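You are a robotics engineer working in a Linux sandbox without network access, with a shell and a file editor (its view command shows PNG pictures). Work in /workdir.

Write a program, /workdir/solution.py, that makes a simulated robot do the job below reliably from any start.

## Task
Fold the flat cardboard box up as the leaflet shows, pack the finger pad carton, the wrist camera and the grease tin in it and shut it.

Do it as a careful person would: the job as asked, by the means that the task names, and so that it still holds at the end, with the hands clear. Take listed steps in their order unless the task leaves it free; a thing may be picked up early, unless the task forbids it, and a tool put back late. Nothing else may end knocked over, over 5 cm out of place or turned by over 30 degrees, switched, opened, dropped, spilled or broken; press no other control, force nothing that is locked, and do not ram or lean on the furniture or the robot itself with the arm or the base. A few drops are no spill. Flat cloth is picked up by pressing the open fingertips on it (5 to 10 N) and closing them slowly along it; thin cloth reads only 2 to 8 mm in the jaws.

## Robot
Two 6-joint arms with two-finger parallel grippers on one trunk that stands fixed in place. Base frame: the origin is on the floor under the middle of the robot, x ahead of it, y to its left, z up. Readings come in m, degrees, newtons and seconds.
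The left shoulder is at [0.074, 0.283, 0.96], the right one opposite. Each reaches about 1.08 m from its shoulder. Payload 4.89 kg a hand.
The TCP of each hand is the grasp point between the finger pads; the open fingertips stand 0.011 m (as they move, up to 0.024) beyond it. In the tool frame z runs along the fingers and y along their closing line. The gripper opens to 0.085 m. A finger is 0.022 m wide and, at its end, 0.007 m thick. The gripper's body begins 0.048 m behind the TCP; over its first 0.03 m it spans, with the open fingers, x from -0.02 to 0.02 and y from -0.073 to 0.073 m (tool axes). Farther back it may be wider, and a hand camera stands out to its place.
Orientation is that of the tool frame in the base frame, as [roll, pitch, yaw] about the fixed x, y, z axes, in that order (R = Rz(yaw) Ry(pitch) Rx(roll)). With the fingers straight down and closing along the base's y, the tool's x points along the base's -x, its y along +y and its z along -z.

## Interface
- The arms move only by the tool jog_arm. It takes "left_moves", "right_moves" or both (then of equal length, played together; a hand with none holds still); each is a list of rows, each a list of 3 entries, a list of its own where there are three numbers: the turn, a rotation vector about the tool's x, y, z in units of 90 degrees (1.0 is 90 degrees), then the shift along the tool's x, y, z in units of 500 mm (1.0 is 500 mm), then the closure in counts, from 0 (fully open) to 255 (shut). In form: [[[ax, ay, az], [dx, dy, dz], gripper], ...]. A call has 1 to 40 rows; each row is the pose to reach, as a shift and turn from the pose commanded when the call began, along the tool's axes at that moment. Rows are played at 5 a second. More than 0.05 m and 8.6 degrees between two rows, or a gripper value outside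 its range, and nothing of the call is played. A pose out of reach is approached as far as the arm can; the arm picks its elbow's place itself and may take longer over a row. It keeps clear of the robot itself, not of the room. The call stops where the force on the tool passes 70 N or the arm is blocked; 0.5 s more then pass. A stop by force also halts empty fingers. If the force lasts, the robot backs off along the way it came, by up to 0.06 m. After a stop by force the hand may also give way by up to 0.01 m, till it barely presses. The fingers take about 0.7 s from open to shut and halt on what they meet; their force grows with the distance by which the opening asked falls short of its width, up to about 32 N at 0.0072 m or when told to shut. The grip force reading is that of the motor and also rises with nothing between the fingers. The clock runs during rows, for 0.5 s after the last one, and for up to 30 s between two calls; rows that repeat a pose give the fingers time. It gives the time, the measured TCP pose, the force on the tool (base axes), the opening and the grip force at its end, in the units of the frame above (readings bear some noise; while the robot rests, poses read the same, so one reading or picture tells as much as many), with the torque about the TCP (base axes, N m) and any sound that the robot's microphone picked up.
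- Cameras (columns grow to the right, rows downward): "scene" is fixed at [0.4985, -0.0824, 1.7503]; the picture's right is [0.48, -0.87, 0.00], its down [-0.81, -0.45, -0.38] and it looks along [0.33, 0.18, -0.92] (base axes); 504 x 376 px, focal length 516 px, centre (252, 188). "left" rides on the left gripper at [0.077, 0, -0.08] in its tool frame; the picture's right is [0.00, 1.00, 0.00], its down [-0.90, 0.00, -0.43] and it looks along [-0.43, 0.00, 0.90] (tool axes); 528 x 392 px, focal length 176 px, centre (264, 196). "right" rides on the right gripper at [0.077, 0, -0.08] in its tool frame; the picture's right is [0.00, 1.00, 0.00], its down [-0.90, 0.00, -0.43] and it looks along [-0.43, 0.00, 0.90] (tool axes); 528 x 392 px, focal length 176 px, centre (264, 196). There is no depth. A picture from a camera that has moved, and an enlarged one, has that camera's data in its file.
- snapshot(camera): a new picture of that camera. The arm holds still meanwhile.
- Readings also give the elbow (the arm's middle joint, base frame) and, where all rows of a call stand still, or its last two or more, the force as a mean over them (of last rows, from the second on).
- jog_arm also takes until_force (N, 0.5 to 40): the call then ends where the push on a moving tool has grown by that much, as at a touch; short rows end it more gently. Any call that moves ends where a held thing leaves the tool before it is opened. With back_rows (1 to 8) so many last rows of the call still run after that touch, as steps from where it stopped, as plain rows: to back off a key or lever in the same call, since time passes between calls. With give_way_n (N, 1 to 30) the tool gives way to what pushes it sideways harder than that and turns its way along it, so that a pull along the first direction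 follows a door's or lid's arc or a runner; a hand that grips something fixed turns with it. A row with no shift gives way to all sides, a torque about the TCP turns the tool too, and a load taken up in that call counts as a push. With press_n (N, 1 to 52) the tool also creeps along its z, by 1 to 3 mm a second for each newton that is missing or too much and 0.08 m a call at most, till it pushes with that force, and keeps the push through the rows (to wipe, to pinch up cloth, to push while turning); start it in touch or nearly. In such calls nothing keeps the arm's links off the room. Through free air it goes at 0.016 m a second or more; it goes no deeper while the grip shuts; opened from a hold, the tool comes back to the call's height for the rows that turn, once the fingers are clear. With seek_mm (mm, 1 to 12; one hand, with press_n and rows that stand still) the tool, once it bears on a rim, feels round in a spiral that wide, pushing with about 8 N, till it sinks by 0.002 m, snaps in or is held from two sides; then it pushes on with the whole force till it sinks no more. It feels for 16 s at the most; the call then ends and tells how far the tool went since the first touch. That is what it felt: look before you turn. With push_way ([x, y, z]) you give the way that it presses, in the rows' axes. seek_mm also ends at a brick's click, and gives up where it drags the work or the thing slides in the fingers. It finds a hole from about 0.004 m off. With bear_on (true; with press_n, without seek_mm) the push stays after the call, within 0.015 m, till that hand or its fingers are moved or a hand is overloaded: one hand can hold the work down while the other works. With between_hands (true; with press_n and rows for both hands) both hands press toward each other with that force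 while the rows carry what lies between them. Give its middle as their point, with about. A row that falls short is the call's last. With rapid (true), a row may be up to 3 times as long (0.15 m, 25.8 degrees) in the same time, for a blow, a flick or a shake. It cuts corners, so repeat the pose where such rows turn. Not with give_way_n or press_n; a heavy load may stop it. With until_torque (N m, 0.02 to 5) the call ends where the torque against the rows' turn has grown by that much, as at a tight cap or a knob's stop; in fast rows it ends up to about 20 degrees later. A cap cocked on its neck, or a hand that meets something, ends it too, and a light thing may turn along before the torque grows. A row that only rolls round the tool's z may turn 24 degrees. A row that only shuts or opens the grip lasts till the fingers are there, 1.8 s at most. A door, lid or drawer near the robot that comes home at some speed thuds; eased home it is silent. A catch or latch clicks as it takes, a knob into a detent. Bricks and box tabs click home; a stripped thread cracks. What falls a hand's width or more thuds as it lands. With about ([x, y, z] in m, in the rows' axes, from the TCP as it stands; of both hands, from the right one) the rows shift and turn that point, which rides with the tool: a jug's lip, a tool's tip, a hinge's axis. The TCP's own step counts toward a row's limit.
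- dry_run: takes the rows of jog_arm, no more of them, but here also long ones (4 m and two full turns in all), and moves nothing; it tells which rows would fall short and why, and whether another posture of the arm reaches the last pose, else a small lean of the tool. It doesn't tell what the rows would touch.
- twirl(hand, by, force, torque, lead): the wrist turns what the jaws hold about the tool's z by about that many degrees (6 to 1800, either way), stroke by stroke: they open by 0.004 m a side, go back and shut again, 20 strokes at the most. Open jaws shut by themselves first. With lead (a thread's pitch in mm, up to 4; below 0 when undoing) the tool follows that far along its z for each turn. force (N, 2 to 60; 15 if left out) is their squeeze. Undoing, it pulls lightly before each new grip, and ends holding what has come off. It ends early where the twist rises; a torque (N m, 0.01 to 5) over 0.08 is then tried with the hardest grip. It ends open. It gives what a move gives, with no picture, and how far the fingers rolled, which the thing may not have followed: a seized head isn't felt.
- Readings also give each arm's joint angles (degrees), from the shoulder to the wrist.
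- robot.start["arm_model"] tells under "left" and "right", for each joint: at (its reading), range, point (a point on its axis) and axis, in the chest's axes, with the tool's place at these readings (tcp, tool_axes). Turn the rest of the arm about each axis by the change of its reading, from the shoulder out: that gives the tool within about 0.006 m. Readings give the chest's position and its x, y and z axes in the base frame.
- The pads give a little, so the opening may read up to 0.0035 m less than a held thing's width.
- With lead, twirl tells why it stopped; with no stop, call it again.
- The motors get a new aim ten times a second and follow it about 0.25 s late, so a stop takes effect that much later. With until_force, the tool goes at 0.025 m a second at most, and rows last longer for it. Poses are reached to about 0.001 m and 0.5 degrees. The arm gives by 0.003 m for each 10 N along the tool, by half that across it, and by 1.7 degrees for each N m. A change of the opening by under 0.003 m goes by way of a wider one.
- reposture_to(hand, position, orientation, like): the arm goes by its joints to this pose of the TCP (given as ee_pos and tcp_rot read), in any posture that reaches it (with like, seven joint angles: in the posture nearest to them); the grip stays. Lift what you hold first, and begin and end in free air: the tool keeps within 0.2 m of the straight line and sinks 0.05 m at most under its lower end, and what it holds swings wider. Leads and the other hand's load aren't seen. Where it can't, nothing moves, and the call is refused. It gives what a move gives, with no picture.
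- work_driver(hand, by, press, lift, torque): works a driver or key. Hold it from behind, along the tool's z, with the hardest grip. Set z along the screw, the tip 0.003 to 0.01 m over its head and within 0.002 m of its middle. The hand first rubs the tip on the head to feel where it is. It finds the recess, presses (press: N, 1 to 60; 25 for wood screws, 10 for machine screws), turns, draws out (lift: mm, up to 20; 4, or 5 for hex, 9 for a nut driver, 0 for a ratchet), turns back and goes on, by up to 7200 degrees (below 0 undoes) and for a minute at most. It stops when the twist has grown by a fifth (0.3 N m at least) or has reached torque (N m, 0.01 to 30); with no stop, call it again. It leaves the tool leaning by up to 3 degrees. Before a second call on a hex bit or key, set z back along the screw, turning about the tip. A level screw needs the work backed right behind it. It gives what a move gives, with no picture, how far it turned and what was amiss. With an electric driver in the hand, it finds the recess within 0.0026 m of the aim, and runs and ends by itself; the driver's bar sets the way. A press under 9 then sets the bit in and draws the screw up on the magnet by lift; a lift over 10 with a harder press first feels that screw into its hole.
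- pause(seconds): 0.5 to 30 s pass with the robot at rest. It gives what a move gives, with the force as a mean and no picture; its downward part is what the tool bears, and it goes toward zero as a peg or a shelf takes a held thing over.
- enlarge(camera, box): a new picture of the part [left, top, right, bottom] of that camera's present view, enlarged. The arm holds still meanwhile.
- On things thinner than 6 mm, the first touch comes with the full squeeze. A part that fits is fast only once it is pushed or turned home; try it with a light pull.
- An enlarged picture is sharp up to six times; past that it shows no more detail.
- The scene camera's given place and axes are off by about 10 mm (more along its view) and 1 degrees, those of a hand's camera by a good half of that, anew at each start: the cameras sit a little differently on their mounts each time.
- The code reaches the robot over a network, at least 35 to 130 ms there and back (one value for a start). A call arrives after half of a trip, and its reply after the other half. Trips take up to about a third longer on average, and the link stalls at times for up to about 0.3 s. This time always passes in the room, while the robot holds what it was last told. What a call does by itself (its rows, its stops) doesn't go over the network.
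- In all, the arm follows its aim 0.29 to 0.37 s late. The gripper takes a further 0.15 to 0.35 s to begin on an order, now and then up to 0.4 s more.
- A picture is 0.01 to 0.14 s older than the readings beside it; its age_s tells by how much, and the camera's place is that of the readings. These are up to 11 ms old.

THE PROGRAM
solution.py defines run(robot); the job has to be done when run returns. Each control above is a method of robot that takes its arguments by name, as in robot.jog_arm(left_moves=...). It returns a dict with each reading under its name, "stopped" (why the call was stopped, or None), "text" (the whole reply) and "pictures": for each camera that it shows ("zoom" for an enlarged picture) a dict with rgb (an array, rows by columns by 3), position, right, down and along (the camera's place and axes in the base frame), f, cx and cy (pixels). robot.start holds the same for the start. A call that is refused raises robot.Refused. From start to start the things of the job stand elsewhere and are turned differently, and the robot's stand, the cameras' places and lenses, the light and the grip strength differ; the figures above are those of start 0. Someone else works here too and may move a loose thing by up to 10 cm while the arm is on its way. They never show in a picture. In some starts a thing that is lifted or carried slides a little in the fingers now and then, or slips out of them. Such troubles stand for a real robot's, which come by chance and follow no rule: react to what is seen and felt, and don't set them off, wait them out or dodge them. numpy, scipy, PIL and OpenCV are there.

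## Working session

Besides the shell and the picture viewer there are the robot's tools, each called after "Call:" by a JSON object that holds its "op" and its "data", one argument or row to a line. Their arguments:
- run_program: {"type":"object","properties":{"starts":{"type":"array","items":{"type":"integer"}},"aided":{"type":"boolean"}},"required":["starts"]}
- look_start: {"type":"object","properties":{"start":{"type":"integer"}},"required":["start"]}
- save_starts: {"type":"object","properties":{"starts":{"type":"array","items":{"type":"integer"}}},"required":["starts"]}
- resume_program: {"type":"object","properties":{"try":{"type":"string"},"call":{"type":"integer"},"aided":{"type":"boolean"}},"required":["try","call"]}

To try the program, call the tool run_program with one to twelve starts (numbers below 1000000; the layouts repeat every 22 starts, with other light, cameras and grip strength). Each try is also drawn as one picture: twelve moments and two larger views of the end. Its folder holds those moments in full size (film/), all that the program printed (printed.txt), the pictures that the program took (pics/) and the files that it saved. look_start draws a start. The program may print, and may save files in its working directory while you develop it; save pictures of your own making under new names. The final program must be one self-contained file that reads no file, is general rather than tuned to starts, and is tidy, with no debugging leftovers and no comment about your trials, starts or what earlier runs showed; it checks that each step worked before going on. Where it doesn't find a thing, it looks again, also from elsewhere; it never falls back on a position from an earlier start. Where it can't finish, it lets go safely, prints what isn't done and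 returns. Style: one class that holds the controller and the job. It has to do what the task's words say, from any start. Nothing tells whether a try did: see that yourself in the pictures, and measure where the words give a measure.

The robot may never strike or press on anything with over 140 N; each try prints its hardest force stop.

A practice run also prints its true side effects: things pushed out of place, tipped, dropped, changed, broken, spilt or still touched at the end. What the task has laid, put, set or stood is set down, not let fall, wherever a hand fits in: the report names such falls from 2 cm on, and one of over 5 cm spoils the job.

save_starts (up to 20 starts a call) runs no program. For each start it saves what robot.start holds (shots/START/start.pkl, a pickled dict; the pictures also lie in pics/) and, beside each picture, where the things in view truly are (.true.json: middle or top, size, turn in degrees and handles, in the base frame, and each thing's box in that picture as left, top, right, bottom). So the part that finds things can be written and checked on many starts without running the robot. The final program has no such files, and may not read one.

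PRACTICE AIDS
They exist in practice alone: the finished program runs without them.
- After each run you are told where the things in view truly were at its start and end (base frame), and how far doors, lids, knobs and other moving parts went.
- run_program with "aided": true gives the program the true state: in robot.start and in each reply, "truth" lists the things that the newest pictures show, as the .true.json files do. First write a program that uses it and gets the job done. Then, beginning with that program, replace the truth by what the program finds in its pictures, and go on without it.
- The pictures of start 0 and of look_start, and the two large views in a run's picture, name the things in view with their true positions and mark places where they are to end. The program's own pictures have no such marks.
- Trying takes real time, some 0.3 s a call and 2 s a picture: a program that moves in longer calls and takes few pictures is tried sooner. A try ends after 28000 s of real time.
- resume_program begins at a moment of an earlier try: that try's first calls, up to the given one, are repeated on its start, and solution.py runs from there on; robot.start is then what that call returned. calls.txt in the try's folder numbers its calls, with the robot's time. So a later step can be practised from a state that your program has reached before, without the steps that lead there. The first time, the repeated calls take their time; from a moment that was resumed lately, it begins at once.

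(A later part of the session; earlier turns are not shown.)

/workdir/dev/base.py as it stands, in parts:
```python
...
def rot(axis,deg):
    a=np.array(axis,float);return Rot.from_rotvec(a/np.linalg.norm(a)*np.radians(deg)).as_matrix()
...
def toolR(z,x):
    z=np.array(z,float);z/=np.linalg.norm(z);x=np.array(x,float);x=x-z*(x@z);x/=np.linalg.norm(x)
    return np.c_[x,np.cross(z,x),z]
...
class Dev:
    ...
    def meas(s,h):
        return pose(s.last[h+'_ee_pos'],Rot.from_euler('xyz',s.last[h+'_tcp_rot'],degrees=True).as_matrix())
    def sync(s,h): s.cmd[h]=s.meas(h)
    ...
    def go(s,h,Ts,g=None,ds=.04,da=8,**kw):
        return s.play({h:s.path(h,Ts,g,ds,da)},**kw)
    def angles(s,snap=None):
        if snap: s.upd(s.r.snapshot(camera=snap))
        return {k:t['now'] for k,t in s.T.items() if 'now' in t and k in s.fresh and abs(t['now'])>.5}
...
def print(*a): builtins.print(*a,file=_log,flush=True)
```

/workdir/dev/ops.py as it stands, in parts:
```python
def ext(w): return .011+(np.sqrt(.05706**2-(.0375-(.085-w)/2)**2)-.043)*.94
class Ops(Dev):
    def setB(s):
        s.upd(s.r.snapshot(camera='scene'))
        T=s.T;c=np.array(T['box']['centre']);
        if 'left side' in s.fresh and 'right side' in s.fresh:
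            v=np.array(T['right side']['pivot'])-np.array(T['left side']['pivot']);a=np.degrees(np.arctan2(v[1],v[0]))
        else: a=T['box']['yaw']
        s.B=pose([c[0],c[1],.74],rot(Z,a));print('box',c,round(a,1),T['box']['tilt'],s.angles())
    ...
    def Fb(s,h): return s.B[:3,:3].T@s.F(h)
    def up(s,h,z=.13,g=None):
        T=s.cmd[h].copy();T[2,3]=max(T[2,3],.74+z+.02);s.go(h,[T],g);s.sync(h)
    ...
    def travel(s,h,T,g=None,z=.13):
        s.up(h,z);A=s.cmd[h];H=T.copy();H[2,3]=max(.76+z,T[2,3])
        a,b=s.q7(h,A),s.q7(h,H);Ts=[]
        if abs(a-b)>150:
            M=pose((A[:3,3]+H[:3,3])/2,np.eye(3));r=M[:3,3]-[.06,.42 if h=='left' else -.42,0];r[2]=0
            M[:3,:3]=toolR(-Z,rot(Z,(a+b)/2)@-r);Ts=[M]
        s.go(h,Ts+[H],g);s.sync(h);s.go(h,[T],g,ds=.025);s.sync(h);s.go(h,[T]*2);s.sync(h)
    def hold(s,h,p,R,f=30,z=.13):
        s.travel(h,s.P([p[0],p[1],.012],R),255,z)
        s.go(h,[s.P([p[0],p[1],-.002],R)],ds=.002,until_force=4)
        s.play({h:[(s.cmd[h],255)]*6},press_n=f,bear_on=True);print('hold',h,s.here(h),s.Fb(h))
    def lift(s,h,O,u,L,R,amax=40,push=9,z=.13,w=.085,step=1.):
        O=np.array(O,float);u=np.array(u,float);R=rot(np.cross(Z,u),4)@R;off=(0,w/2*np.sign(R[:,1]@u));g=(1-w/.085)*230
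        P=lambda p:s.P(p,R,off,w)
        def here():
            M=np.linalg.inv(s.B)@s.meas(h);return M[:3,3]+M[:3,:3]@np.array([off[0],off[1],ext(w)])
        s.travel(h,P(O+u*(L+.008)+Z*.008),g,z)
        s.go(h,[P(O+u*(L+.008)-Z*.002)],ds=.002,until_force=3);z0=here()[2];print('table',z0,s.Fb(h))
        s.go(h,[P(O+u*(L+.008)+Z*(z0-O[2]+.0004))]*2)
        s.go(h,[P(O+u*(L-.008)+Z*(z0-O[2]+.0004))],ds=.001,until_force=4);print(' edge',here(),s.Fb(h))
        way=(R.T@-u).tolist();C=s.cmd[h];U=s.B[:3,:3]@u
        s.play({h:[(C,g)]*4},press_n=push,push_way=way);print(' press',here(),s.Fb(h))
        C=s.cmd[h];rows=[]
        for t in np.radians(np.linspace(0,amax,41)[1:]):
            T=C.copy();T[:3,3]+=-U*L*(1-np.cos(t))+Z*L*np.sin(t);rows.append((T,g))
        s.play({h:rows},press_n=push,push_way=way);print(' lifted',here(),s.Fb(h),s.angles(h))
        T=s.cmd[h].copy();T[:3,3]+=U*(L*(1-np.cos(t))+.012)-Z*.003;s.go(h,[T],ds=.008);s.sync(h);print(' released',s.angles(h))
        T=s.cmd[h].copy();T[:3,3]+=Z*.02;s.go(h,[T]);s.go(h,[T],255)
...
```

Call:
{"op": "run_program", "data": {
  "starts": [17],
  "aided": true
}}

```text
start 17: the program ran to its end; ended at 137 s after 77 calls; force stops 0; side effects: none; picture: runs/009_start17/film.png
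truly, at the start (base frame, m): flat cardboard box middle [0.655, 0.044, 0.741], turned 50.0 degrees; finger pad carton middle [0.868, -0.116, 0.75], turned -63.0 degrees; flat cardboard box inside top [0.654, 0.045, 0.743], turned 50.0 degrees; wrist camera middle [0.845, -0.232, 0.749], turned -42.0 degrees; grease tin middle [0.924, 0.017, 0.749], turned 163.0 degrees; flat cardboard box right back ear middle [0.645, 0.207, 0.741], turned to 0.0 degrees (shut 90.0, open 0.0); flat cardboard box right lid wing middle [0.552, 0.271, 0.741], turned to 0.0 degrees (shut 90.0, open 0.0); flat cardboard box right side middle [0.731, 0.135, 0.741], turned to 0.0 degrees (shut 90.0, open 0.0); box leaflet middle [0.965, 0.3, 0.873], turned -55.0 degrees; flat cardboard box back wall middle [0.568, 0.117, 0.741], turned to -0.0 degrees (shut 90.0, open 0.0); flat cardboard box left front ear middle [0.665, -0.118, 0.741], turned to -0.0 degrees (shut 90.0, open 0.0); flat cardboard box lid middle [0.485, 0.187, 0.741], turned to 0.0 degrees (shut 90.0, open 0.0); flat cardboard box left side middle [0.579, -0.046, 0.741], turned to -0.0 degrees (shut 90.0, open 0.0); flat cardboard box lid flap middle [0.406, 0.253, 0.741], turned to 0.0 degrees (shut 90.0, open 0.0); flat cardboard box left back ear middle [0.493, 0.026, 0.741], turned to 0.0 degrees (shut 90.0, open 0.0); flat cardboard box right front ear middle [0.817, 0.062, 0.741], turned to -0.0 degrees (shut 90.0, open 0.0)
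truly, at the end (base frame, m): flat cardboard box middle [0.658, 0.045, 0.741], turned 50.0 degrees; finger pad carton middle [0.868, -0.116, 0.75], turned -63.0 degrees; flat cardboard box inside top [0.656, 0.046, 0.743], turned 50.0 degrees; wrist camera middle [0.845, -0.232, 0.749], turned -42.0 degrees; grease tin middle [0.924, 0.017, 0.749], turned 163.0 degrees; flat cardboard box right back ear middle [0.647, 0.207, 0.743], turned to 0.1 degrees (shut 90.0, open 0.0); flat cardboard box right lid wing middle [0.554, 0.271, 0.742], turned to 0.0 degrees (shut 90.0, open 0.0); flat cardboard box left front ear middle [0.669, -0.118, 0.742], turned to 0.0 degrees (shut 90.0, open 0.0); flat cardboard box back wall middle [0.571, 0.117, 0.741], turned to 0.0 degrees (shut 90.0, open 0.0); flat cardboard box lid middle [0.488, 0.186, 0.742], turned to -0.0 degrees (shut 90.0, open 0.0); flat cardboard box right side middle [0.733, 0.135, 0.743], turned to 3.7 degrees (shut 90.0, open 0.0); flat cardboard box inner wall middle [0.79, -0.066, 0.742], turned to -0.0 degrees (shut 90.0, open 0.0); flat cardboard box wall top middle [0.768, -0.047, 0.742], turned to -0.0 degrees (shut 90.0, open 0.0); flat cardboard box front wall middle [0.745, -0.028, 0.742], turned to 0.0 degrees (shut 90.0, open 0.0); flat cardboard box lid flap middle [0.408, 0.252, 0.741], turned to 0.0 degrees (shut 90.0, open 0.0); flat cardboard box left side middle [0.582, -0.046, 0.742], turned to 0.1 degrees (shut 90.0, open 0.0)
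truly, parts that move: flat cardboard box right back ear turns from 90 (shut) to 0 (open) degrees: 0 at the start, 0 to 0.1 on the way, 0.1 at the end; flat cardboard box right lid wing turns from 90 (shut) to 0 (open) degrees: 0 at the start, 0 to 0 on the way, 0 at the end; flat cardboard box right side turns from 90 (shut) to 0 (open) degrees: 0 at the start, 0 to 4.2 on the way, 3.7 at the end; flat cardboard box back wall turns from 90 (shut) to 0 (open) degrees: -0 at the start, -0 to 0.1 on the way, 0 at the end; flat cardboard box left front ear turns from 90 (shut) to 0 (open) degrees: -0 at the start, -0 to -0 on the way, 0 at the end; flat cardboard box lid turns from 90 (shut) to 0 (open) degrees: 0 at the start, -0.1 to 0 on the way, -0 at the end; flat cardboard box left side turns from 90 (shut) to 0 (open) degrees: -0 at the start, -0 to 0.2 on the way, 0.1 at the end; flat cardboard box lid flap turns from 90 (shut) to 0 (open) degrees: 0 at the start, 0 to 0 on the way, 0 at the end
```

```bash
cd /workdir; d=$(ls -d runs/* | tail -1); grep -v 'as was asked' $d/log.txt | cut -c1-220; tail -1 $d/calls.txt
```

```text
box [0.655 0.044 0.741] 49.9 0 {}
hold left [0.0293 0.0305 0.0022] [-2.8947  9.3306 31.6   ]
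table -0.0003714594130916019 [-0.3987  0.3179  0.3   ]
 edge [-0.1435 -0.0293  0.0008] [-1.0989 -0.4031  0.4   ]
 press [-0.1428 -0.0305  0.0006] [-8.1367  1.1196  0.2   ]
 lifted [-0.0894 -0.0291  0.0295] [-9.4967 -0.6805 -7.5   ] {}
 released {}
 sweep 50 [-0.1273 -0.0298  0.0262] [-0.036  -0.4227 -0.2   ] {}
 sweep 100 [-0.0925 -0.0294  0.0382] [-0.2054  0.0885 -0.3   ] {}
 sweep 160 [-0.0607 -0.0298  0.0131] [0.012  0.1409 0.2   ] {}
 rest {}
box [0.657 0.044 0.741] 50.1 0 {}
hold right [-0.0296 -0.03    0.0022] [-9.0961  3.8668 32.3   ]
table 0.00032835043776845325 [0.2428 0.3332 0.4   ]
 edge [0.1443 0.0304 0.0002] [-0.0767 -0.0641  0.7   ]
 press [0.144  0.0306 0.0007] [ 8.4126 -0.3979  0.2   ]
 lifted [0.0923 0.0307 0.0333] [ 7.0292  0.0099 -1.4   ] {'right side': 4.1}
 released {'right side': 4.1}
 sweep 50 [0.1276 0.0293 0.0263] [-0.7936 -0.142  -0.6   ] {'right side': 3.6}
 sweep 100 [0.0923 0.0298 0.0384] [ 0.4226 -0.0378 -0.7   ] {'right side': 3.6}
 sweep 160 [0.0608 0.0291 0.0143] [-0.4993 -0.0263  0.1   ] {'right side': 3.6}
 rest {'right side': 3.7}
box [0.658 0.045 0.741] 50.3 0 {'right side': 3.7}
77 137.0 s snapshot
```

```bash
cd /workdir; grep -n snapshot runs/009_start17/calls.txt | head -20; cat > dev/e6.py <<'E'
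def run(robot):
    d=Ops(robot);d.setB()
    RY=toolR(-Z,Y);Ry=toolR(-Z,-Y)
    d.hold('right',[-.04,-.06],Ry,40)
    h='left';O=np.array([.0915,.05,.0015]);u=X;L=.053
    for name,R,w,off,push in (('pad',rot(Y,4)@RY,.085,(0,.0425),12),):
        if name!='xface': off=(0,off[1]*np.sign(R[:,1]@u))
        g=0 if w else 255
        P=lambda p:d.P(p,R,off,w)
        d.travel(h,P(O+u*(L+.008)+Z*.008),g,.05)
        d.go(h,[P(O+u*(L+.008)-Z*.004)],ds=.002,until_force=3)
        def here():
            M=np.linalg.inv(d.B)@d.meas(h);return M[:3,3]+M[:3,:3]@np.array([off[0],off[1],ext(w)])
        z0=here()[2];print(name,'table',here(),d.Fb(h))
        d.go(h,[P(O+u*(L+.008)+Z*(z0-O[2]+.0004))]*2)
        d.go(h,[P(O+u*(L-.008)+Z*(z0-O[2]+.0004))],ds=.001,until_force=4);print(' edge',here(),d.Fb(h))
        U=d.B[:3,:3]@u;C=d.cmd[h].copy();pre=.0025
        def at(a):
            t=np.radians(a);T=C.copy();T[:3,3]+=-U*L+(L-pre)*(U*np.cos(t)+Z*np.sin(t));return T
        d.go(h,[at(0)]*2);print(' pre',here(),d.Fb(h))
        for a in range(0,60,4):
            d.go(h,[at(a+k) for k in (1,2,3,4)]);print(' up',a+4,here(),d.Fb(h),d.angles(h),d.T['box']['centre'])
        T=d.cmd[h].copy();T[:3,3]+=U*.04;d.go(h,[T],ds=.008);d.sync(h);print(' released',d.angles(h))
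E
cat dev/base.py dev/ops.py dev/e6.py > solution.py
```

```text
1:1 0.1 s snapshot
17:17 36.1 s snapshot
19:19 37.7 s snapshot
24:24 48.0 s snapshot
26:26 51.7 s snapshot
28:28 55.9 s snapshot
30:30 58.9 s snapshot
39:39 71.1 s snapshot
55:55 104.6 s snapshot
57:57 106.2 s snapshot
62:62 115.8 s snapshot
64:64 119.4 s snapshot
66:66 123.6 s snapshot
68:68 126.6 s snapshot
77:77 137.0 s snapshot
```

Call:
{"op": "resume_program", "data": {
  "try": "007_start17",
  "call": 42,
  "aided": true
}}

```text
start 17: the program ran to its end; ended at 116 s after 47 calls; force stops 0; side effects: spares mailer is still touched; picture: runs/010_start17/film.png
truly, at the start (base frame, m): flat cardboard box middle [0.655, 0.044, 0.741], turned 50.0 degrees; finger pad carton middle [0.868, -0.116, 0.75], turned -63.0 degrees; flat cardboard box inside top [0.654, 0.045, 0.743], turned 50.0 degrees; wrist camera middle [0.845, -0.232, 0.749], turned -42.0 degrees; grease tin middle [0.924, 0.017, 0.749], turned 163.0 degrees; flat cardboard box right back ear middle [0.645, 0.207, 0.741], turned to 0.0 degrees (shut 90.0, open 0.0); flat cardboard box right lid wing middle [0.552, 0.271, 0.741], turned to 0.0 degrees (shut 90.0, open 0.0); flat cardboard box right side middle [0.731, 0.135, 0.741], turned to 0.0 degrees (shut 90.0, open 0.0); box leaflet middle [0.965, 0.3, 0.873], turned -55.0 degrees; flat cardboard box back wall middle [0.568, 0.117, 0.741], turned to -0.0 degrees (shut 90.0, open 0.0); flat cardboard box left front ear middle [0.665, -0.118, 0.741], turned to -0.0 degrees (shut 90.0, open 0.0); flat cardboard box lid middle [0.485, 0.187, 0.741], turned to 0.0 degrees (shut 90.0, open 0.0); flat cardboard box left side middle [0.579, -0.046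, 0.741], turned to -0.0 degrees (shut 90.0, open 0.0); flat cardboard box lid flap middle [0.406, 0.253, 0.741], turned to 0.0 degrees (shut 90.0, open 0.0); flat cardboard box left back ear middle [0.493, 0.026, 0.741], turned to 0.0 degrees (shut 90.0, open 0.0); flat cardboard box right front ear middle [0.817, 0.062, 0.741], turned to -0.0 degrees (shut 90.0, open 0.0)
truly, at the end (base frame, m): flat cardboard box middle [0.657, 0.045, 0.741], turned 50.0 degrees; finger pad carton middle [0.868, -0.116, 0.75], turned -63.0 degrees; flat cardboard box inside top [0.656, 0.046, 0.743], turned 50.0 degrees; wrist camera middle [0.845, -0.232, 0.749], turned -42.0 degrees; grease tin middle [0.924, 0.017, 0.749], turned 163.0 degrees; flat cardboard box front wall middle [0.745, -0.027, 0.742], turned to 0.1 degrees (shut 90.0, open 0.0); flat cardboard box right side middle [0.733, 0.136, 0.742], turned to 0.0 degrees (shut 90.0, open 0.0); flat cardboard box right back ear middle [0.646, 0.207, 0.742], turned to 0.1 degrees (shut 90.0, open 0.0); flat cardboard box wall top middle [0.768, -0.047, 0.742], turned to -0.0 degrees (shut 90.0, open 0.0); flat cardboard box left front ear middle [0.669, -0.118, 0.742], turned to 0.0 degrees (shut 90.0, open 0.0); flat cardboard box left side middle [0.582, -0.046, 0.742], turned to 0.1 degrees (shut 90.0, open 0.0); flat cardboard box inner wall middle [0.79, -0.065, 0.742], turned to -0.0 degrees (shut 90.0, open 0.0); flat cardboard box back wall middle [0.57, 0.117, 0.742], turned to 0.0 degrees (shut 90.0, open 0.0); flat cardboard box right front ear middle [0.819, 0.064, 0.742], turned to 0.0 degrees (shut 90.0, open 0.0); flat cardboard box right lid wing middle [0.553, 0.271, 0.742], turned to 0.0 degrees (shut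 90.0, open 0.0); flat cardboard box left back ear middle [0.495, 0.026, 0.742], turned to 0.1 degrees (shut 90.0, open 0.0)
truly, parts that move: flat cardboard box right back ear turns from 90 (shut) to 0 (open) degrees: 0 at the start, 0 to 0.1 on the way, 0.1 at the end; flat cardboard box right lid wing turns from 90 (shut) to 0 (open) degrees: 0 at the start, 0 to 0 on the way, 0 at the end; flat cardboard box right side turns from 90 (shut) to 0 (open) degrees: 0 at the start, 0 to 12.9 on the way, 0 at the end; flat cardboard box back wall turns from 90 (shut) to 0 (open) degrees: -0 at the start, -0 to 0.1 on the way, 0 at the end; flat cardboard box left front ear turns from 90 (shut) to 0 (open) degrees: -0 at the start, -0 to -0 on the way, 0 at the end; flat cardboard box lid turns from 90 (shut) to 0 (open) degrees: 0 at the start, -0.1 to 0 on the way, -0.1 at the end; flat cardboard box left side turns from 90 (shut) to 0 (open) degrees: -0 at the start, -0 to 0.1 on the way, 0.1 at the end; flat cardboard box lid flap turns from 90 (shut) to 0 (open) degrees: 0 at the start, 0 to 0 on the way, 0 at the end
```

```bash
cd /workdir; d=$(ls -d runs/* | tail -1); grep -v 'as was asked' $d/log.txt | cut -c1-220; tail -1 $d/calls.txt
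```

```text
box [0.656 0.044 0.741] 50.1 0 {}
hold right [-0.0394 -0.0604  0.0024] [-9.7614  3.5713 40.2   ]
pad table [0.1531 0.0502 0.0002] [ 0.1546 -0.6528  1.8   ]
 edge [0.1448 0.0502 0.0007] [0.2302 0.1924 0.7   ]
 pre [0.1444 0.0502 0.0007] [5.3252 0.8013 0.2   ]
 up 4 [0.1443 0.05   0.0042] [ 6.5403  1.6865 -0.6   ] {'right side': 3.4} [0.657, 0.044, 0.741]
 up 8 [0.1438 0.0503 0.0065] [ 6.8483  1.1619 -1.9   ] {'right side': 6.2} [0.657, 0.044, 0.741]
 up 12 [0.1436 0.0501 0.0096] [ 6.1567  1.3658 -1.3   ] {'right side': 9.7} [0.657, 0.044, 0.741]
 up 16 [0.1426 0.0502 0.0124] [ 5.1454  1.1724 -2.7   ] {'right side': 12.9} [0.657, 0.044, 0.741]
 up 20 [0.1393 0.0502 0.0169] [ 0.2187 -0.7295  0.1   ] {} [0.657, 0.044, 0.741]
 up 24 [0.1385 0.0496 0.0208] [ 0.1156 -0.2943 -0.3   ] {} [0.657, 0.044, 0.741]
 up 28 [0.1362 0.0504 0.0241] [0.  0.  0.2] {} [0.657, 0.045, 0.741]
 up 32 [0.1342 0.0495 0.0265] [-0.5886 -0.2313  0.1   ] {} [0.657, 0.045, 0.741]
 up 36 [0.1327 0.0497 0.0299] [-0.1156  0.2943 -0.8   ] {} [0.657, 0.045, 0.741]
 up 40 [0.1303 0.0495 0.0326] [-0.7673 -0.6413 -1.    ] {} [0.657, 0.045, 0.741]
 up 44 [0.1286 0.0502 0.0352] [-0.1156  0.2943  0.    ] {} [0.657, 0.045, 0.741]
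 up 48 [0.1258 0.0499 0.0373] [-0.04    1.1395 -0.2   ] {} [0.657, 0.045, 0.741]
 up 52 [0.1229 0.05   0.0396] [-1.3181 -0.45   -0.1   ] {} [0.657, 0.045, 0.741]
 up 56 [0.1202 0.0502 0.0422] [0.2943 0.1156 0.5   ] {} [0.657, 0.045, 0.741]
 up 60 [0.1172 0.0501 0.0437] [-0.0904  0.576   0.1   ] {} [0.657, 0.045, 0.741]
 released {}
89 116.0 s snapshot
```

```bash
cd /workdir; sed -i 's/pre=.0025/pre=.006/' dev/e6.py; cat dev/base.py dev/ops.py dev/e6.py > solution.py
```

```text
(no output)
```

Call:
{"op": "resume_program", "data": {
  "try": "007_start17",
  "call": 42,
  "aided": true
}}

```text
start 17: the program ran to its end; ended at 116 s after 47 calls; force stops 0; side effects: spares mailer is still touched; picture: runs/011_start17/film.png
truly, at the start (base frame, m): flat cardboard box middle [0.655, 0.044, 0.741], turned 50.0 degrees; finger pad carton middle [0.868, -0.116, 0.75], turned -63.0 degrees; flat cardboard box inside top [0.654, 0.045, 0.743], turned 50.0 degrees; wrist camera middle [0.845, -0.232, 0.749], turned -42.0 degrees; grease tin middle [0.924, 0.017, 0.749], turned 163.0 degrees; flat cardboard box right back ear middle [0.645, 0.207, 0.741], turned to 0.0 degrees (shut 90.0, open 0.0); flat cardboard box right lid wing middle [0.552, 0.271, 0.741], turned to 0.0 degrees (shut 90.0, open 0.0); flat cardboard box right side middle [0.731, 0.135, 0.741], turned to 0.0 degrees (shut 90.0, open 0.0); box leaflet middle [0.965, 0.3, 0.873], turned -55.0 degrees; flat cardboard box back wall middle [0.568, 0.117, 0.741], turned to -0.0 degrees (shut 90.0, open 0.0); flat cardboard box left front ear middle [0.665, -0.118, 0.741], turned to -0.0 degrees (shut 90.0, open 0.0); flat cardboard box lid middle [0.485, 0.187,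 0.741], turned to 0.0 degrees (shut 90.0, open 0.0); flat cardboard box left side middle [0.579, -0.046, 0.741], turned to -0.0 degrees (shut 90.0, open 0.0); flat cardboard box lid flap middle [0.406, 0.253, 0.741], turned to 0.0 degrees (shut 90.0, open 0.0); flat cardboard box left back ear middle [0.493, 0.026, 0.741], turned to 0.0 degrees (shut 90.0, open 0.0); flat cardboard box right front ear middle [0.817, 0.062, 0.741], turned to -0.0 degrees (shut 90.0, open 0.0)
truly, at the end (base frame, m): flat cardboard box middle [0.658, 0.045, 0.741], turned 50.0 degrees; finger pad carton middle [0.868, -0.116, 0.75], turned -63.0 degrees; flat cardboard box inside top [0.657, 0.046, 0.743], turned 50.0 degrees; wrist camera middle [0.845, -0.232, 0.749], turned -42.0 degrees; grease tin middle [0.924, 0.017, 0.749], turned 163.0 degrees; flat cardboard box front wall middle [0.745, -0.027, 0.742], turned to 0.1 degrees (shut 90.0, open 0.0); flat cardboard box right side middle [0.733, 0.136, 0.741], turned to 0.0 degrees (shut 90.0, open 0.0); flat cardboard box right back ear middle [0.647, 0.208, 0.742], turned to 0.1 degrees (shut 90.0, open 0.0); flat cardboard box wall top middle [0.768, -0.046, 0.742], turned to -0.0 degrees (shut 90.0, open 0.0); flat cardboard box left front ear middle [0.669, -0.118, 0.742], turned to 0.0 degrees (shut 90.0, open 0.0); flat cardboard box left side middle [0.583, -0.046, 0.742], turned to 0.1 degrees (shut 90.0, open 0.0); flat cardboard box inner wall middle [0.791, -0.065, 0.742], turned to -0.0 degrees (shut 90.0, open 0.0); flat cardboard box back wall middle [0.571, 0.117, 0.741], turned to 0.0 degrees (shut 90.0, open 0.0); flat cardboard box right front ear middle [0.82, 0.064, 0.742], turned to 0.0 degrees (shut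 90.0, open 0.0); flat cardboard box right lid wing middle [0.554, 0.271, 0.742], turned to 0.0 degrees (shut 90.0, open 0.0); flat cardboard box left back ear middle [0.496, 0.026, 0.742], turned to 0.1 degrees (shut 90.0, open 0.0)
truly, parts that move: flat cardboard box right back ear turns from 90 (shut) to 0 (open) degrees: 0 at the start, 0 to 0.1 on the way, 0.1 at the end; flat cardboard box right lid wing turns from 90 (shut) to 0 (open) degrees: 0 at the start, 0 to 0 on the way, 0 at the end; flat cardboard box right side turns from 90 (shut) to 0 (open) degrees: 0 at the start, 0 to 0.1 on the way, 0 at the end; flat cardboard box back wall turns from 90 (shut) to 0 (open) degrees: -0 at the start, -0 to 0.1 on the way, 0 at the end; flat cardboard box left front ear turns from 90 (shut) to 0 (open) degrees: -0 at the start, -0 to -0 on the way, 0 at the end; flat cardboard box lid turns from 90 (shut) to 0 (open) degrees: 0 at the start, -0.1 to 0 on the way, -0.1 at the end; flat cardboard box left side turns from 90 (shut) to 0 (open) degrees: -0 at the start, -0 to 0.1 on the way, 0.1 at the end; flat cardboard box lid flap turns from 90 (shut) to 0 (open) degrees: 0 at the start, 0 to 0 on the way, 0 at the end
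```

```bash
cd /workdir; d=$(ls -d runs/* | tail -1); grep -v 'as was asked' $d/log.txt | cut -c1-220; tail -1 $d/calls.txt
```

```text
box [0.656 0.044 0.741] 50.1 0 {}
hold right [-0.0395 -0.0602  0.0024] [-11.6452   4.7338  39.8   ]
pad table [0.153  0.0502 0.0002] [-0.0389  0.3584  1.4   ]
 edge [0.1446 0.0497 0.0022] [-0.9471 -0.2702  2.1   ]
 pre [0.1401 0.0494 0.0027] [3.5845 0.3891 4.1   ]
 up 4 [0.1381 0.0496 0.0035] [-0.0378 -0.4226 -0.9   ] {} [0.657, 0.045, 0.741]
 up 8 [0.1383 0.0502 0.0064] [1.1258 0.6802 0.3   ] {} [0.657, 0.045, 0.741]
 up 12 [0.1373 0.0493 0.0096] [0.5245 0.308  0.2   ] {} [0.657, 0.045, 0.741]
 up 16 [0.1369 0.0503 0.0127] [ 0.0641 -0.0767  0.4   ] {} [0.657, 0.045, 0.741]
 up 20 [0.1365 0.0503 0.016 ] [0.3584 0.0389 0.2   ] {} [0.657, 0.045, 0.741]
 up 24 [0.1355 0.0501 0.0197] [ 0.3584  0.0389 -0.1   ] {} [0.658, 0.045, 0.741]
 up 28 [0.1338 0.0499 0.022 ] [ 0.5771 -0.6906  0.    ] {} [0.658, 0.045, 0.741]
 up 32 [0.1315 0.0496 0.025 ] [ 0.0389 -0.3584 -0.6   ] {} [0.658, 0.045, 0.741]
 up 36 [0.1299 0.0498 0.0279] [-0.0115 -0.9219  0.1   ] {} [0.658, 0.045, 0.741]
 up 40 [0.1278 0.0504 0.0303] [-0.2165 -0.8325  0.4   ] {} [0.658, 0.045, 0.741]
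 up 44 [0.1257 0.0495 0.0328] [ 0.1409 -0.0126 -0.8   ] {} [0.658, 0.045, 0.741]
 up 48 [0.1241 0.0501 0.0352] [-0.1146 -0.4867  0.    ] {} [0.658, 0.045, 0.741]
 up 52 [0.1214 0.0503 0.0374] [ 0.103  -0.4352 -0.4   ] {} [0.658, 0.045, 0.741]
 up 56 [0.1186 0.0493 0.0392] [-0.3963 -0.4615 -0.1   ] {} [0.658, 0.045, 0.741]
 up 60 [0.1152 0.0497 0.041 ] [-0.103   0.4352  0.4   ] {} [0.658, 0.045, 0.741]
 released {}
89 116.0 s snapshot
```

```bash
cd /workdir; python3 - <<'E'
s=open('dev/e6.py').read()
s=s.replace("(('pad',rot(Y,4)@RY,.085,(0,.0425),12),)","(('xface',toolR(-Z,X),0,(-.011,0),12),)")
a=s.index("        d.go(h,[P(O+u*(L+.008)+Z*(z0-O[2]+.0004))]*2)");b=s.index("        def at(a)")
s=s[:a]+'''        d.go(h,[P(O+u*(L)+Z*(z0-O[2]-.0006))],ds=.003);print(' edge',here(),d.Fb(h))
        U=d.B[:3,:3]@u;C=d.cmd[h].copy();pre=.004
'''+s[b:]
open('dev/e6.py','w').write(s)
E
cat dev/base.py dev/ops.py dev/e6.py > solution.py
```

```text
(no output)
```

Call:
{"op": "resume_program", "data": {
  "try": "007_start17",
  "call": 42,
  "aided": true
}}

```text
start 17: the program ran to its end; ended at 115 s after 46 calls; force stops 0; side effects: spares mailer is still touched; picture: runs/012_start17/film.png
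truly, at the start (base frame, m): flat cardboard box middle [0.655, 0.044, 0.741], turned 50.0 degrees; finger pad carton middle [0.868, -0.116, 0.75], turned -63.0 degrees; flat cardboard box inside top [0.654, 0.045, 0.743], turned 50.0 degrees; wrist camera middle [0.845, -0.232, 0.749], turned -42.0 degrees; grease tin middle [0.924, 0.017, 0.749], turned 163.0 degrees; flat cardboard box right back ear middle [0.645, 0.207, 0.741], turned to 0.0 degrees (shut 90.0, open 0.0); flat cardboard box right lid wing middle [0.552, 0.271, 0.741], turned to 0.0 degrees (shut 90.0, open 0.0); flat cardboard box right side middle [0.731, 0.135, 0.741], turned to 0.0 degrees (shut 90.0, open 0.0); box leaflet middle [0.965, 0.3, 0.873], turned -55.0 degrees; flat cardboard box back wall middle [0.568, 0.117, 0.741], turned to -0.0 degrees (shut 90.0, open 0.0); flat cardboard box left front ear middle [0.665, -0.118, 0.741], turned to -0.0 degrees (shut 90.0, open 0.0); flat cardboard box lid middle [0.485, 0.187, 0.741], turned to 0.0 degrees (shut 90.0, open 0.0); flat cardboard box left side middle [0.579, -0.046, 0.741], turned to -0.0 degrees (shut 90.0, open 0.0); flat cardboard box lid flap middle [0.406, 0.253, 0.741], turned to 0.0 degrees (shut 90.0, open 0.0); flat cardboard box left back ear middle [0.493, 0.026, 0.741], turned to 0.0 degrees (shut 90.0, open 0.0); flat cardboard box right front ear middle [0.817, 0.062, 0.741], turned to -0.0 degrees (shut 90.0, open 0.0)
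truly, at the end (base frame, m): flat cardboard box middle [0.657, 0.044, 0.741], turned 51.0 degrees; finger pad carton middle [0.868, -0.116, 0.75], turned -63.0 degrees; flat cardboard box inside top [0.655, 0.045, 0.743], turned 51.0 degrees; wrist camera middle [0.845, -0.232, 0.749], turned -42.0 degrees; grease tin middle [0.924, 0.017, 0.749], turned 163.0 degrees; flat cardboard box front wall middle [0.745, -0.028, 0.742], turned to 0.1 degrees (shut 90.0, open 0.0); flat cardboard box right side middle [0.729, 0.133, 0.754], turned to 27.1 degrees (shut 90.0, open 0.0); flat cardboard box wall top middle [0.768, -0.046, 0.742], turned to -0.0 degrees (shut 90.0, open 0.0); flat cardboard box left front ear middle [0.67, -0.119, 0.742], turned to 0.0 degrees (shut 90.0, open 0.0); flat cardboard box right back ear middle [0.642, 0.204, 0.754], turned to 0.1 degrees (shut 90.0, open 0.0); flat cardboard box left side middle [0.582, -0.048, 0.742], turned to 0.1 degrees (shut 90.0, open 0.0); flat cardboard box inner wall middle [0.791, -0.065, 0.742], turned to -0.0 degrees (shut 90.0, open 0.0); flat cardboard box right front ear middle [0.817, 0.062, 0.754], turned to 0.0 degrees (shut 90.0, open 0.0); flat cardboard box back wall middle [0.569, 0.115, 0.741], turned to 0.0 degrees (shut 90.0, open 0.0); flat cardboard box left back ear middle [0.495, 0.023, 0.742], turned to 0.1 degrees (shut 90.0, open 0.0); flat cardboard box right lid wing middle [0.55, 0.269, 0.742], turned to 0.0 degrees (shut 90.0, open 0.0)
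truly, parts that move: flat cardboard box right back ear turns from 90 (shut) to 0 (open) degrees: 0 at the start, 0 to 0.1 on the way, 0.1 at the end; flat cardboard box right lid wing turns from 90 (shut) to 0 (open) degrees: 0 at the start, 0 to 0 on the way, 0 at the end; flat cardboard box right side turns from 90 (shut) to 0 (open) degrees: 0 at the start, 0 to 56.6 on the way, 27.1 at the end; flat cardboard box back wall turns from 90 (shut) to 0 (open) degrees: -0 at the start, -0 to 0.1 on the way, 0 at the end; flat cardboard box left front ear turns from 90 (shut) to 0 (open) degrees: -0 at the start, -0 to -0 on the way, 0 at the end; flat cardboard box lid turns from 90 (shut) to 0 (open) degrees: 0 at the start, -0.1 to 0 on the way, -0.1 at the end; flat cardboard box left side turns from 90 (shut) to 0 (open) degrees: -0 at the start, -0 to 0.1 on the way, 0.1 at the end; flat cardboard box lid flap turns from 90 (shut) to 0 (open) degrees: 0 at the start, 0 to 0 on the way, 0 at the end
```

```bash
cd /workdir; d=$(ls -d runs/* | tail -1); grep -v 'as was asked' $d/log.txt | cut -c1-220; tail -1 $d/calls.txt
```

```text
box [0.656 0.044 0.741] 50.1 0 {}
hold right [-0.0395 -0.0601  0.0024] [-11.825    5.1049  40.7   ]
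xface table [0.1521 0.05   0.0001] [-1.0501  0.165   0.6   ]
 edge [ 0.1455  0.0497 -0.0002] [0.576  0.0904 0.6   ]
 pre [ 0.1455  0.0498 -0.0001] [10.7935  0.028   0.6   ]
 up 4 [0.145 0.05  0.003] [10.3068  0.1425 -0.9   ] {'right side': 3.5} [0.657, 0.045, 0.741]
 up 8 [0.1445 0.0502 0.0058] [11.6638  0.234  -1.3   ] {'right side': 6.6} [0.657, 0.044, 0.741]
 up 12 [0.144  0.0507 0.0092] [ 8.8182  2.5475 -1.4   ] {'right side': 10.3} [0.657, 0.044, 0.741]
 up 16 [0.1433 0.0506 0.0123] [11.0982  1.8465 -1.6   ] {'right side': 13.2} [0.657, 0.044, 0.741]
 up 20 [0.1424 0.0508 0.0152] [10.5211  2.5371 -1.7   ] {'right side': 16.9} [0.657, 0.044, 0.741]
 up 24 [0.1412 0.0506 0.0186] [10.8554  1.5133 -0.7   ] {'right side': 20.6} [0.657, 0.044, 0.741]
 up 28 [0.1397 0.051  0.022 ] [10.9058  2.0767 -0.4   ] {'right side': 24.9} [0.657, 0.044, 0.741]
 up 32 [0.1377 0.0509 0.026 ] [10.4076  1.2694  0.3   ] {'right side': 29.5} [0.657, 0.044, 0.741]
 up 36 [0.1362 0.0509 0.0287] [10.5852  2.4604  1.5   ] {'right side': 32.9} [0.657, 0.044, 0.741]
 up 40 [0.1339 0.0506 0.0318] [9.7779 2.9586 1.8   ] {'right side': 36.3} [0.657, 0.044, 0.741]
 up 44 [0.1316 0.0505 0.0349] [10.6641  0.9624  3.6   ] {'right side': 40.7} [0.657, 0.044, 0.741]
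 up 48 [0.1292 0.0505 0.0378] [9.9703 2.7284 3.9   ] {'right side': 44.7} [0.657, 0.044, 0.741]
 up 52 [0.1264 0.0506 0.0402] [9.8787 4.0854 5.8   ] {'right side': 48.5} [0.657, 0.044, 0.741]
 up 56 [0.1231 0.0504 0.043 ] [8.9705 3.4568 7.1   ] {'right side': 53.2} [0.657, 0.044, 0.741]
 up 60 [0.1206 0.0506 0.0447] [8.5228 3.2129 6.3   ] {'right side': 56.6} [0.657, 0.044, 0.741]
 released {'right side': 27.1}
88 115.1 s snapshot
```

```bash
cd /workdir
python3 - <<'E'
s=open('dev/ops.py').read()
a=s.index('    def lift(')
s=s[:a]+'''    def sup(s,R,n):
        "tip corner offset (tool x,y) that leads along n"
        a,b=R[:,0]@n,R[:,1]@n
        return (.011*np.clip(a*8,-1,1),.007*np.clip(b*8,-1,1))
    def lift(s,h,O,u,L,R,amax=56,pre=.005,z=.13):
        O=np.array(O,float);u=np.array(u,float);off=s.sup(R,-u)
        P=lambda p:s.P(p,R,off)
        s.travel(h,P(O+u*(L+.008)+Z*.008),255,z)
        s.go(h,[P(O+u*(L+.008)-Z*.003)],ds=.002,until_force=3);z0=s.here(h)[2];print('table',z0,s.Fb(h))
        s.go(h,[P(O+u*(L-pre)+Z*(z0-O[2]-.0006))],ds=.003);print(' edge',s.here(h),s.Fb(h))
        U=s.B[:3,:3]@u;C=s.cmd[h].copy();L-=pre
        def at(a):
            t=np.radians(a);T=C.copy();T[:3,3]+=-U*L+L*(U*np.cos(t)+Z*np.sin(t));return T
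        s.go(h,[at(a) for a in np.linspace(0,amax,30)[1:]]);print(' lifted',s.here(h),s.Fb(h),s.angles(h))
        T=s.cmd[h].copy();T[:3,3]+=U*(L*(1-np.cos(np.radians(amax)))+.018);s.go(h,[T],ds=.008);s.sync(h);print(' released',s.angles(h))
    def sweep(s,h,O,u,L,R,a0,a1,tilt=25,r=.04,back=True):
        O=np.array(O,float);u=np.array(u,float);off=s.sup(R,-u);ax=np.cross(Z,u)
        Rt=rot(ax,tilt)@R;zt=-Rt[:,2];zmin=2*abs(off[0]+off[1])*np.sin(np.radians(tilt))+.002
        def at(a):
            t=np.radians(a);d=np.cos(t)*u+np.sin(t)*Z;n=-np.sin(t)*u+np.cos(t)*Z
            if a<90-tilt: p=O+d*L-n*.0015-zt*(L-r)
            else: p=O+d*r-n*.0015
            if p[2]<zmin: p=p+zt*(zmin-p[2])/zt[2]
            return p
        s.go(h,[s.P(at(a0)+u*.012,Rt,off)],ds=.01);s.sync(h)
        s.go(h,[s.P(at(a),Rt,off) for a in np.linspace(a0,a1,int((a1-a0)/4)+2)]);print(' sweep',s.here(h),s.Fb(h),s.angles(h))
        if back:
            s.go(h,[s.P(at(a),Rt,off) for a in np.linspace(a1,75,10)]+[s.P(at(75)+u*.015+Z*.02,Rt,off)]);s.sync(h);print(' rest',s.angles(h))
    def ear(s,h,sx,sy,R,a0=-45,a1=170,r=.04,z=.025):
        O=np.array([sx*.0915,sy*.0832,z])
        def at(a,gap=0):
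            t=np.radians(a);d=sy*Y*np.cos(t)-sx*X*np.sin(t);n=-sy*Y*np.sin(t)-sx*X*np.cos(t)
            reach=.011*abs(R[:,0]@n)+.007*abs(R[:,1]@n)
            return s.P(O+d*r-n*(.0015+reach+gap),R)
        s.travel(h,at(a0,.008),255,.09)
        s.go(h,[at(a) for a in np.linspace(a0,a1,36)]);print('ear',sx,sy,s.here(h),s.Fb(h),s.angles(h))
        s.go(h,[at(a) for a in np.linspace(a1,75,10)]);s.up(h,.09);print(' rest',s.angles(h))
'''
open('dev/ops.py','w').write(s)
E
cat > dev/e4.py <<'E'
def run(robot):
    d=Ops(robot);d.setB()
    for c in (40,80,120,160,200,220,240,255):
        d.go('right',[d.cmd['right']],c);print(c,d.last['right_opening'])
    RY=toolR(-Z,Y);Ry=toolR(-Z,-Y);RX=toolR(-Z,X);Rx=toolR(-Z,-X)
    d.hold('left',[.03,.0],rot(X,-15)@RY,40)
    d.lift('right',[-.0915,-.02,.0015],-X,.053,Rx)
    d.sweep('right',[-.0915,-.02,.0015],-X,.053,Rx,24,162)
    d.travel('right',d.P([-.15,-.2,.15],Ry))
    d.travel('left',d.P([.1,.15,.15],RY))
    d.setB()
    d.hold('right',[-.03,.0],rot(X,15)@Ry,40)
    d.lift('left',[.0915,.02,.0015],X,.053,RX)
    d.sweep('left',[.0915,.02,.0015],X,.053,RX,24,162)
    d.travel('left',d.P([.1,.15,.15],RY))
    d.travel('right',d.P([-.15,-.2,.15],Ry))
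    d.setB()
    d.hold('left',[0,.06],rot(X,-20)@RY,15)
    d.ear('right',-1,-1,rot(X,10)@Ry)
    d.ear('right',1,-1,rot(X,10)@Ry)
    d.travel('right',d.P([-.15,-.2,.15],Ry))
    d.travel('left',d.P([.0,.2,.15],RY))
    d.setB()
    d.hold('right',[0,-.05],rot(X,15)@Ry,15)
    d.ear('left',-1,1,rot(X,-10)@RY)
    d.ear('left',1,1,rot(X,-10)@RY)
    d.travel('left',d.P([.0,.3,.15],RY))
    d.travel('right',d.P([-.15,-.2,.15],Ry))
    d.setB()
E
cat dev/base.py dev/ops.py dev/e4.py > solution.py
```

```text
(no output)
```

Call:
{"op": "run_program", "data": {
  "starts": [17],
  "aided": true
}}

```text
start 17: the program ran to its end; ended at 229 s after 135 calls; force stops 0; side effects: none; picture: runs/013_start17/film.png
truly, at the start (base frame, m): flat cardboard box middle [0.655, 0.044, 0.741], turned 50.0 degrees; finger pad carton middle [0.868, -0.116, 0.75], turned -63.0 degrees; flat cardboard box inside top [0.654, 0.045, 0.743], turned 50.0 degrees; wrist camera middle [0.845, -0.232, 0.749], turned -42.0 degrees; grease tin middle [0.924, 0.017, 0.749], turned 163.0 degrees; flat cardboard box right back ear middle [0.645, 0.207, 0.741], turned to 0.0 degrees (shut 90.0, open 0.0); flat cardboard box right lid wing middle [0.552, 0.271, 0.741], turned to 0.0 degrees (shut 90.0, open 0.0); flat cardboard box right side middle [0.731, 0.135, 0.741], turned to 0.0 degrees (shut 90.0, open 0.0); box leaflet middle [0.965, 0.3, 0.873], turned -55.0 degrees; flat cardboard box back wall middle [0.568, 0.117, 0.741], turned to -0.0 degrees (shut 90.0, open 0.0); flat cardboard box left front ear middle [0.665, -0.118, 0.741], turned to -0.0 degrees (shut 90.0, open 0.0); flat cardboard box lid middle [0.485, 0.187, 0.741], turned to 0.0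 degrees (shut 90.0, open 0.0); flat cardboard box left side middle [0.579, -0.046, 0.741], turned to -0.0 degrees (shut 90.0, open 0.0); flat cardboard box lid flap middle [0.406, 0.253, 0.741], turned to 0.0 degrees (shut 90.0, open 0.0); flat cardboard box left back ear middle [0.493, 0.026, 0.741], turned to 0.0 degrees (shut 90.0, open 0.0); flat cardboard box right front ear middle [0.817, 0.062, 0.741], turned to -0.0 degrees (shut 90.0, open 0.0)
truly, at the end (base frame, m): flat cardboard box middle [0.661, 0.044, 0.741], turned 50.0 degrees; finger pad carton middle [0.868, -0.116, 0.75], turned -63.0 degrees; flat cardboard box inside top [0.66, 0.045, 0.743], turned 50.0 degrees; wrist camera middle [0.845, -0.232, 0.749], turned -42.0 degrees; grease tin middle [0.924, 0.017, 0.749], turned 163.0 degrees; flat cardboard box lid flap middle [0.412, 0.252, 0.742], turned to 0.0 degrees (shut 90.0, open 0.0); flat cardboard box lid middle [0.491, 0.186, 0.741], turned to -0.0 degrees (shut 90.0, open 0.0); flat cardboard box left front ear middle [0.678, -0.068, 0.778], turned to 86.1 degrees (shut 90.0, open 0.0); flat cardboard box right lid wing middle [0.557, 0.271, 0.742], turned to 0.0 degrees (shut 90.0, open 0.0); flat cardboard box left lid wing middle [0.419, 0.106, 0.742], turned to 0.0 degrees (shut 90.0, open 0.0); flat cardboard box inner wall middle [0.793, -0.066, 0.742], turned to -0.0 degrees (shut 90.0, open 0.0); flat cardboard box wall top middle [0.771, -0.048, 0.742], turned to -0.0 degrees (shut 90.0, open 0.0); flat cardboard box front wall middle [0.748, -0.028, 0.742], turned to 0.0 degrees (shut 90.0, open 0.0); flat cardboard box left side middle [0.595, -0.034, 0.766], turned to 66.3 degrees (shut 90.0, open 0.0); flat cardboard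 box back wall middle [0.574, 0.117, 0.742], turned to 0.0 degrees (shut 90.0, open 0.0); flat cardboard box right back ear middle [0.642, 0.157, 0.777], turned to 82.9 degrees (shut 90.0, open 0.0)
truly, parts that move: flat cardboard box right back ear turns from 90 (shut) to 0 (open) degrees: 0 at the start, -30.1 to 159.4 on the way, 82.9 at the end; flat cardboard box right lid wing turns from 90 (shut) to 0 (open) degrees: 0 at the start, 0 to 0 on the way, 0 at the end; flat cardboard box right side turns from 90 (shut) to 0 (open) degrees: 0 at the start, 0 to 148.2 on the way, 67.3 at the end; flat cardboard box back wall turns from 90 (shut) to 0 (open) degrees: -0 at the start, -0 to 0.2 on the way, 0 at the end; flat cardboard box left front ear turns from 90 (shut) to 0 (open) degrees: -0 at the start, -30.3 to 165.3 on the way, 86.1 at the end; flat cardboard box lid turns from 90 (shut) to 0 (open) degrees: 0 at the start, -0.1 to 0 on the way, -0 at the end; flat cardboard box left side turns from 90 (shut) to 0 (open) degrees: -0 at the start, -0 to 148.2 on the way, 66.3 at the end; flat cardboard box lid flap turns from 90 (shut) to 0 (open) degrees: 0 at the start, 0 to 0 on the way, 0 at the end
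```

```bash
cd /workdir; d=$(ls -d runs/* | tail -1); grep -v 'as was asked' $d/log.txt | cut -c1-260; tail -1 $d/calls.txt
```

```text
box [0.655 0.044 0.741] 49.9 0 {}
40 0.0721
80 0.0582
120 0.0451
160 0.0314
200 0.0183
220 0.0114
240 0.0053
255 0.0
hold left [ 0.0309 -0.0027  0.005 ] [-1.5642 14.1139 37.9   ]
table -0.0018098967428525903 [-0.2294 -0.1933  0.2   ]
 edge [-0.1541 -0.0201 -0.0028] [-10.1368  -0.6969   1.3   ]
 lifted [-0.132  -0.0208  0.039 ] [-8.2525 -1.0705  4.1   ] {'left side': 54.7}
 released {'left side': 24.2}
 sweep [-0.0654 -0.0201  0.0187] [-11.1526   2.3703  16.6   ] {'left front ear': -30.3, 'left side': 148.2, 'left back ear': -30.2}
 rest {'left front ear': -15.8, 'left side': 77.3, 'left back ear': -15.7}
box [0.659 0.043 0.741] 50.3 0 {'left front ear': -15.8, 'left side': 77.2, 'left back ear': -15.7}
hold right [-0.0286  0.0002  0.0048] [-14.6299  -3.8232  40.9   ]
table -0.00011007958968427961 [-1.395   0.2718  0.4   ]
 edge [0.1564 0.0204 0.0004] [15.9299  1.0037 -0.5   ]
 lifted [0.1349 0.0203 0.0433] [10.1353  3.6022  9.5   ] {'right side': 54.8, 'left front ear': -15.7, 'left side': 77.2, 'left back ear': -15.7}
 released {'right side': 24.3, 'left front ear': -15.7, 'left side': 77.2, 'left back ear': -15.7}
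 sweep [0.0685 0.0207 0.019 ] [ 9.5246  5.4344 16.6   ] {'right back ear': -30.1, 'right side': 148.2, 'left front ear': -15.7, 'left side': 77.2, 'left back ear': -15.7, 'right front ear': -30.2}
 rest {'right back ear': -16.6, 'right side': 77.9, 'left front ear': -15.7, 'left side': 77.2, 'left back ear': -15.7, 'right front ear': -16.6}
box [0.659 0.045 0.741] 50.1 0 {'right back ear': -16.6, 'right side': 77.9, 'left front ear': -15.7, 'left side': 77.2, 'left back ear': -15.7}
hold left [0.0003 0.0592 0.0063] [-0.985   5.6956 14.3   ]
ear -1 -1 [-0.0752 -0.0447  0.0243] [-0.7685  0.1392  0.2   ] {'right back ear': -16.6, 'right side': 77.9, 'left front ear': 165.3, 'left side': 73.9, 'left back ear': -15.6}
 rest {'right back ear': -16.6, 'right side': 77.9, 'left front ear': 86.1, 'left side': 73.9, 'left back ear': -15.6, 'right front ear': -16.6}
ear 1 -1 [ 0.0733 -0.0462  0.0243] [ 0.0234  1.0628 -0.1   ] {'right back ear': -16.5, 'right side': 74.7, 'left front ear': 86.1, 'left side': 73.9, 'left back ear': -15.5, 'right front ear': 163.9}
 rest {'right back ear': -16.5, 'right side': 74.7, 'left front ear': 86.1, 'left side': 73.9, 'left back ear': -15.5, 'right front ear': 85.1}
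box [0.66  0.044 0.741] 50.0 0 {'right back ear': -16.4, 'left front ear': 86.1, 'left back ear': -15.4}
hold right [-0.0005 -0.0496  0.0054] [-3.6207 -0.8189 13.7   ]
ear -1 1 [-0.0744  0.0454  0.0251] [ 0.9096 -0.1506 -0.5   ] {'right side': 74.7, 'left front ear': 86.1, 'left side': 66.3, 'left back ear': 158.6, 'right front ear': 85.1}
 rest {'right back ear': -16.4, 'right side': 74.7, 'left front ear': 86.1, 'left side': 66.3, 'left back ear': 82.5, 'right front ear': 85.1}
ear 1 1 [0.0748 0.0452 0.025 ] [-0.3953 -0.4623  0.5   ] {'right back ear': 159.4, 'right side': 67.3, 'left front ear': 86.1, 'left side': 66.3, 'left back ear': 82.5, 'right front ear': 85.1}
 rest {'right back ear': 82.9, 'right side': 67.3, 'left front ear': 86.1, 'left side': 66.3, 'left back ear': 82.5, 'right front ear': 85.1}
box [0.661 0.044 0.741] 50.0 0 {'right back ear': 82.9, 'left front ear': 86.1, 'left side': 66.3, 'left back ear': 82.5}
135 228.7 s snapshot
```

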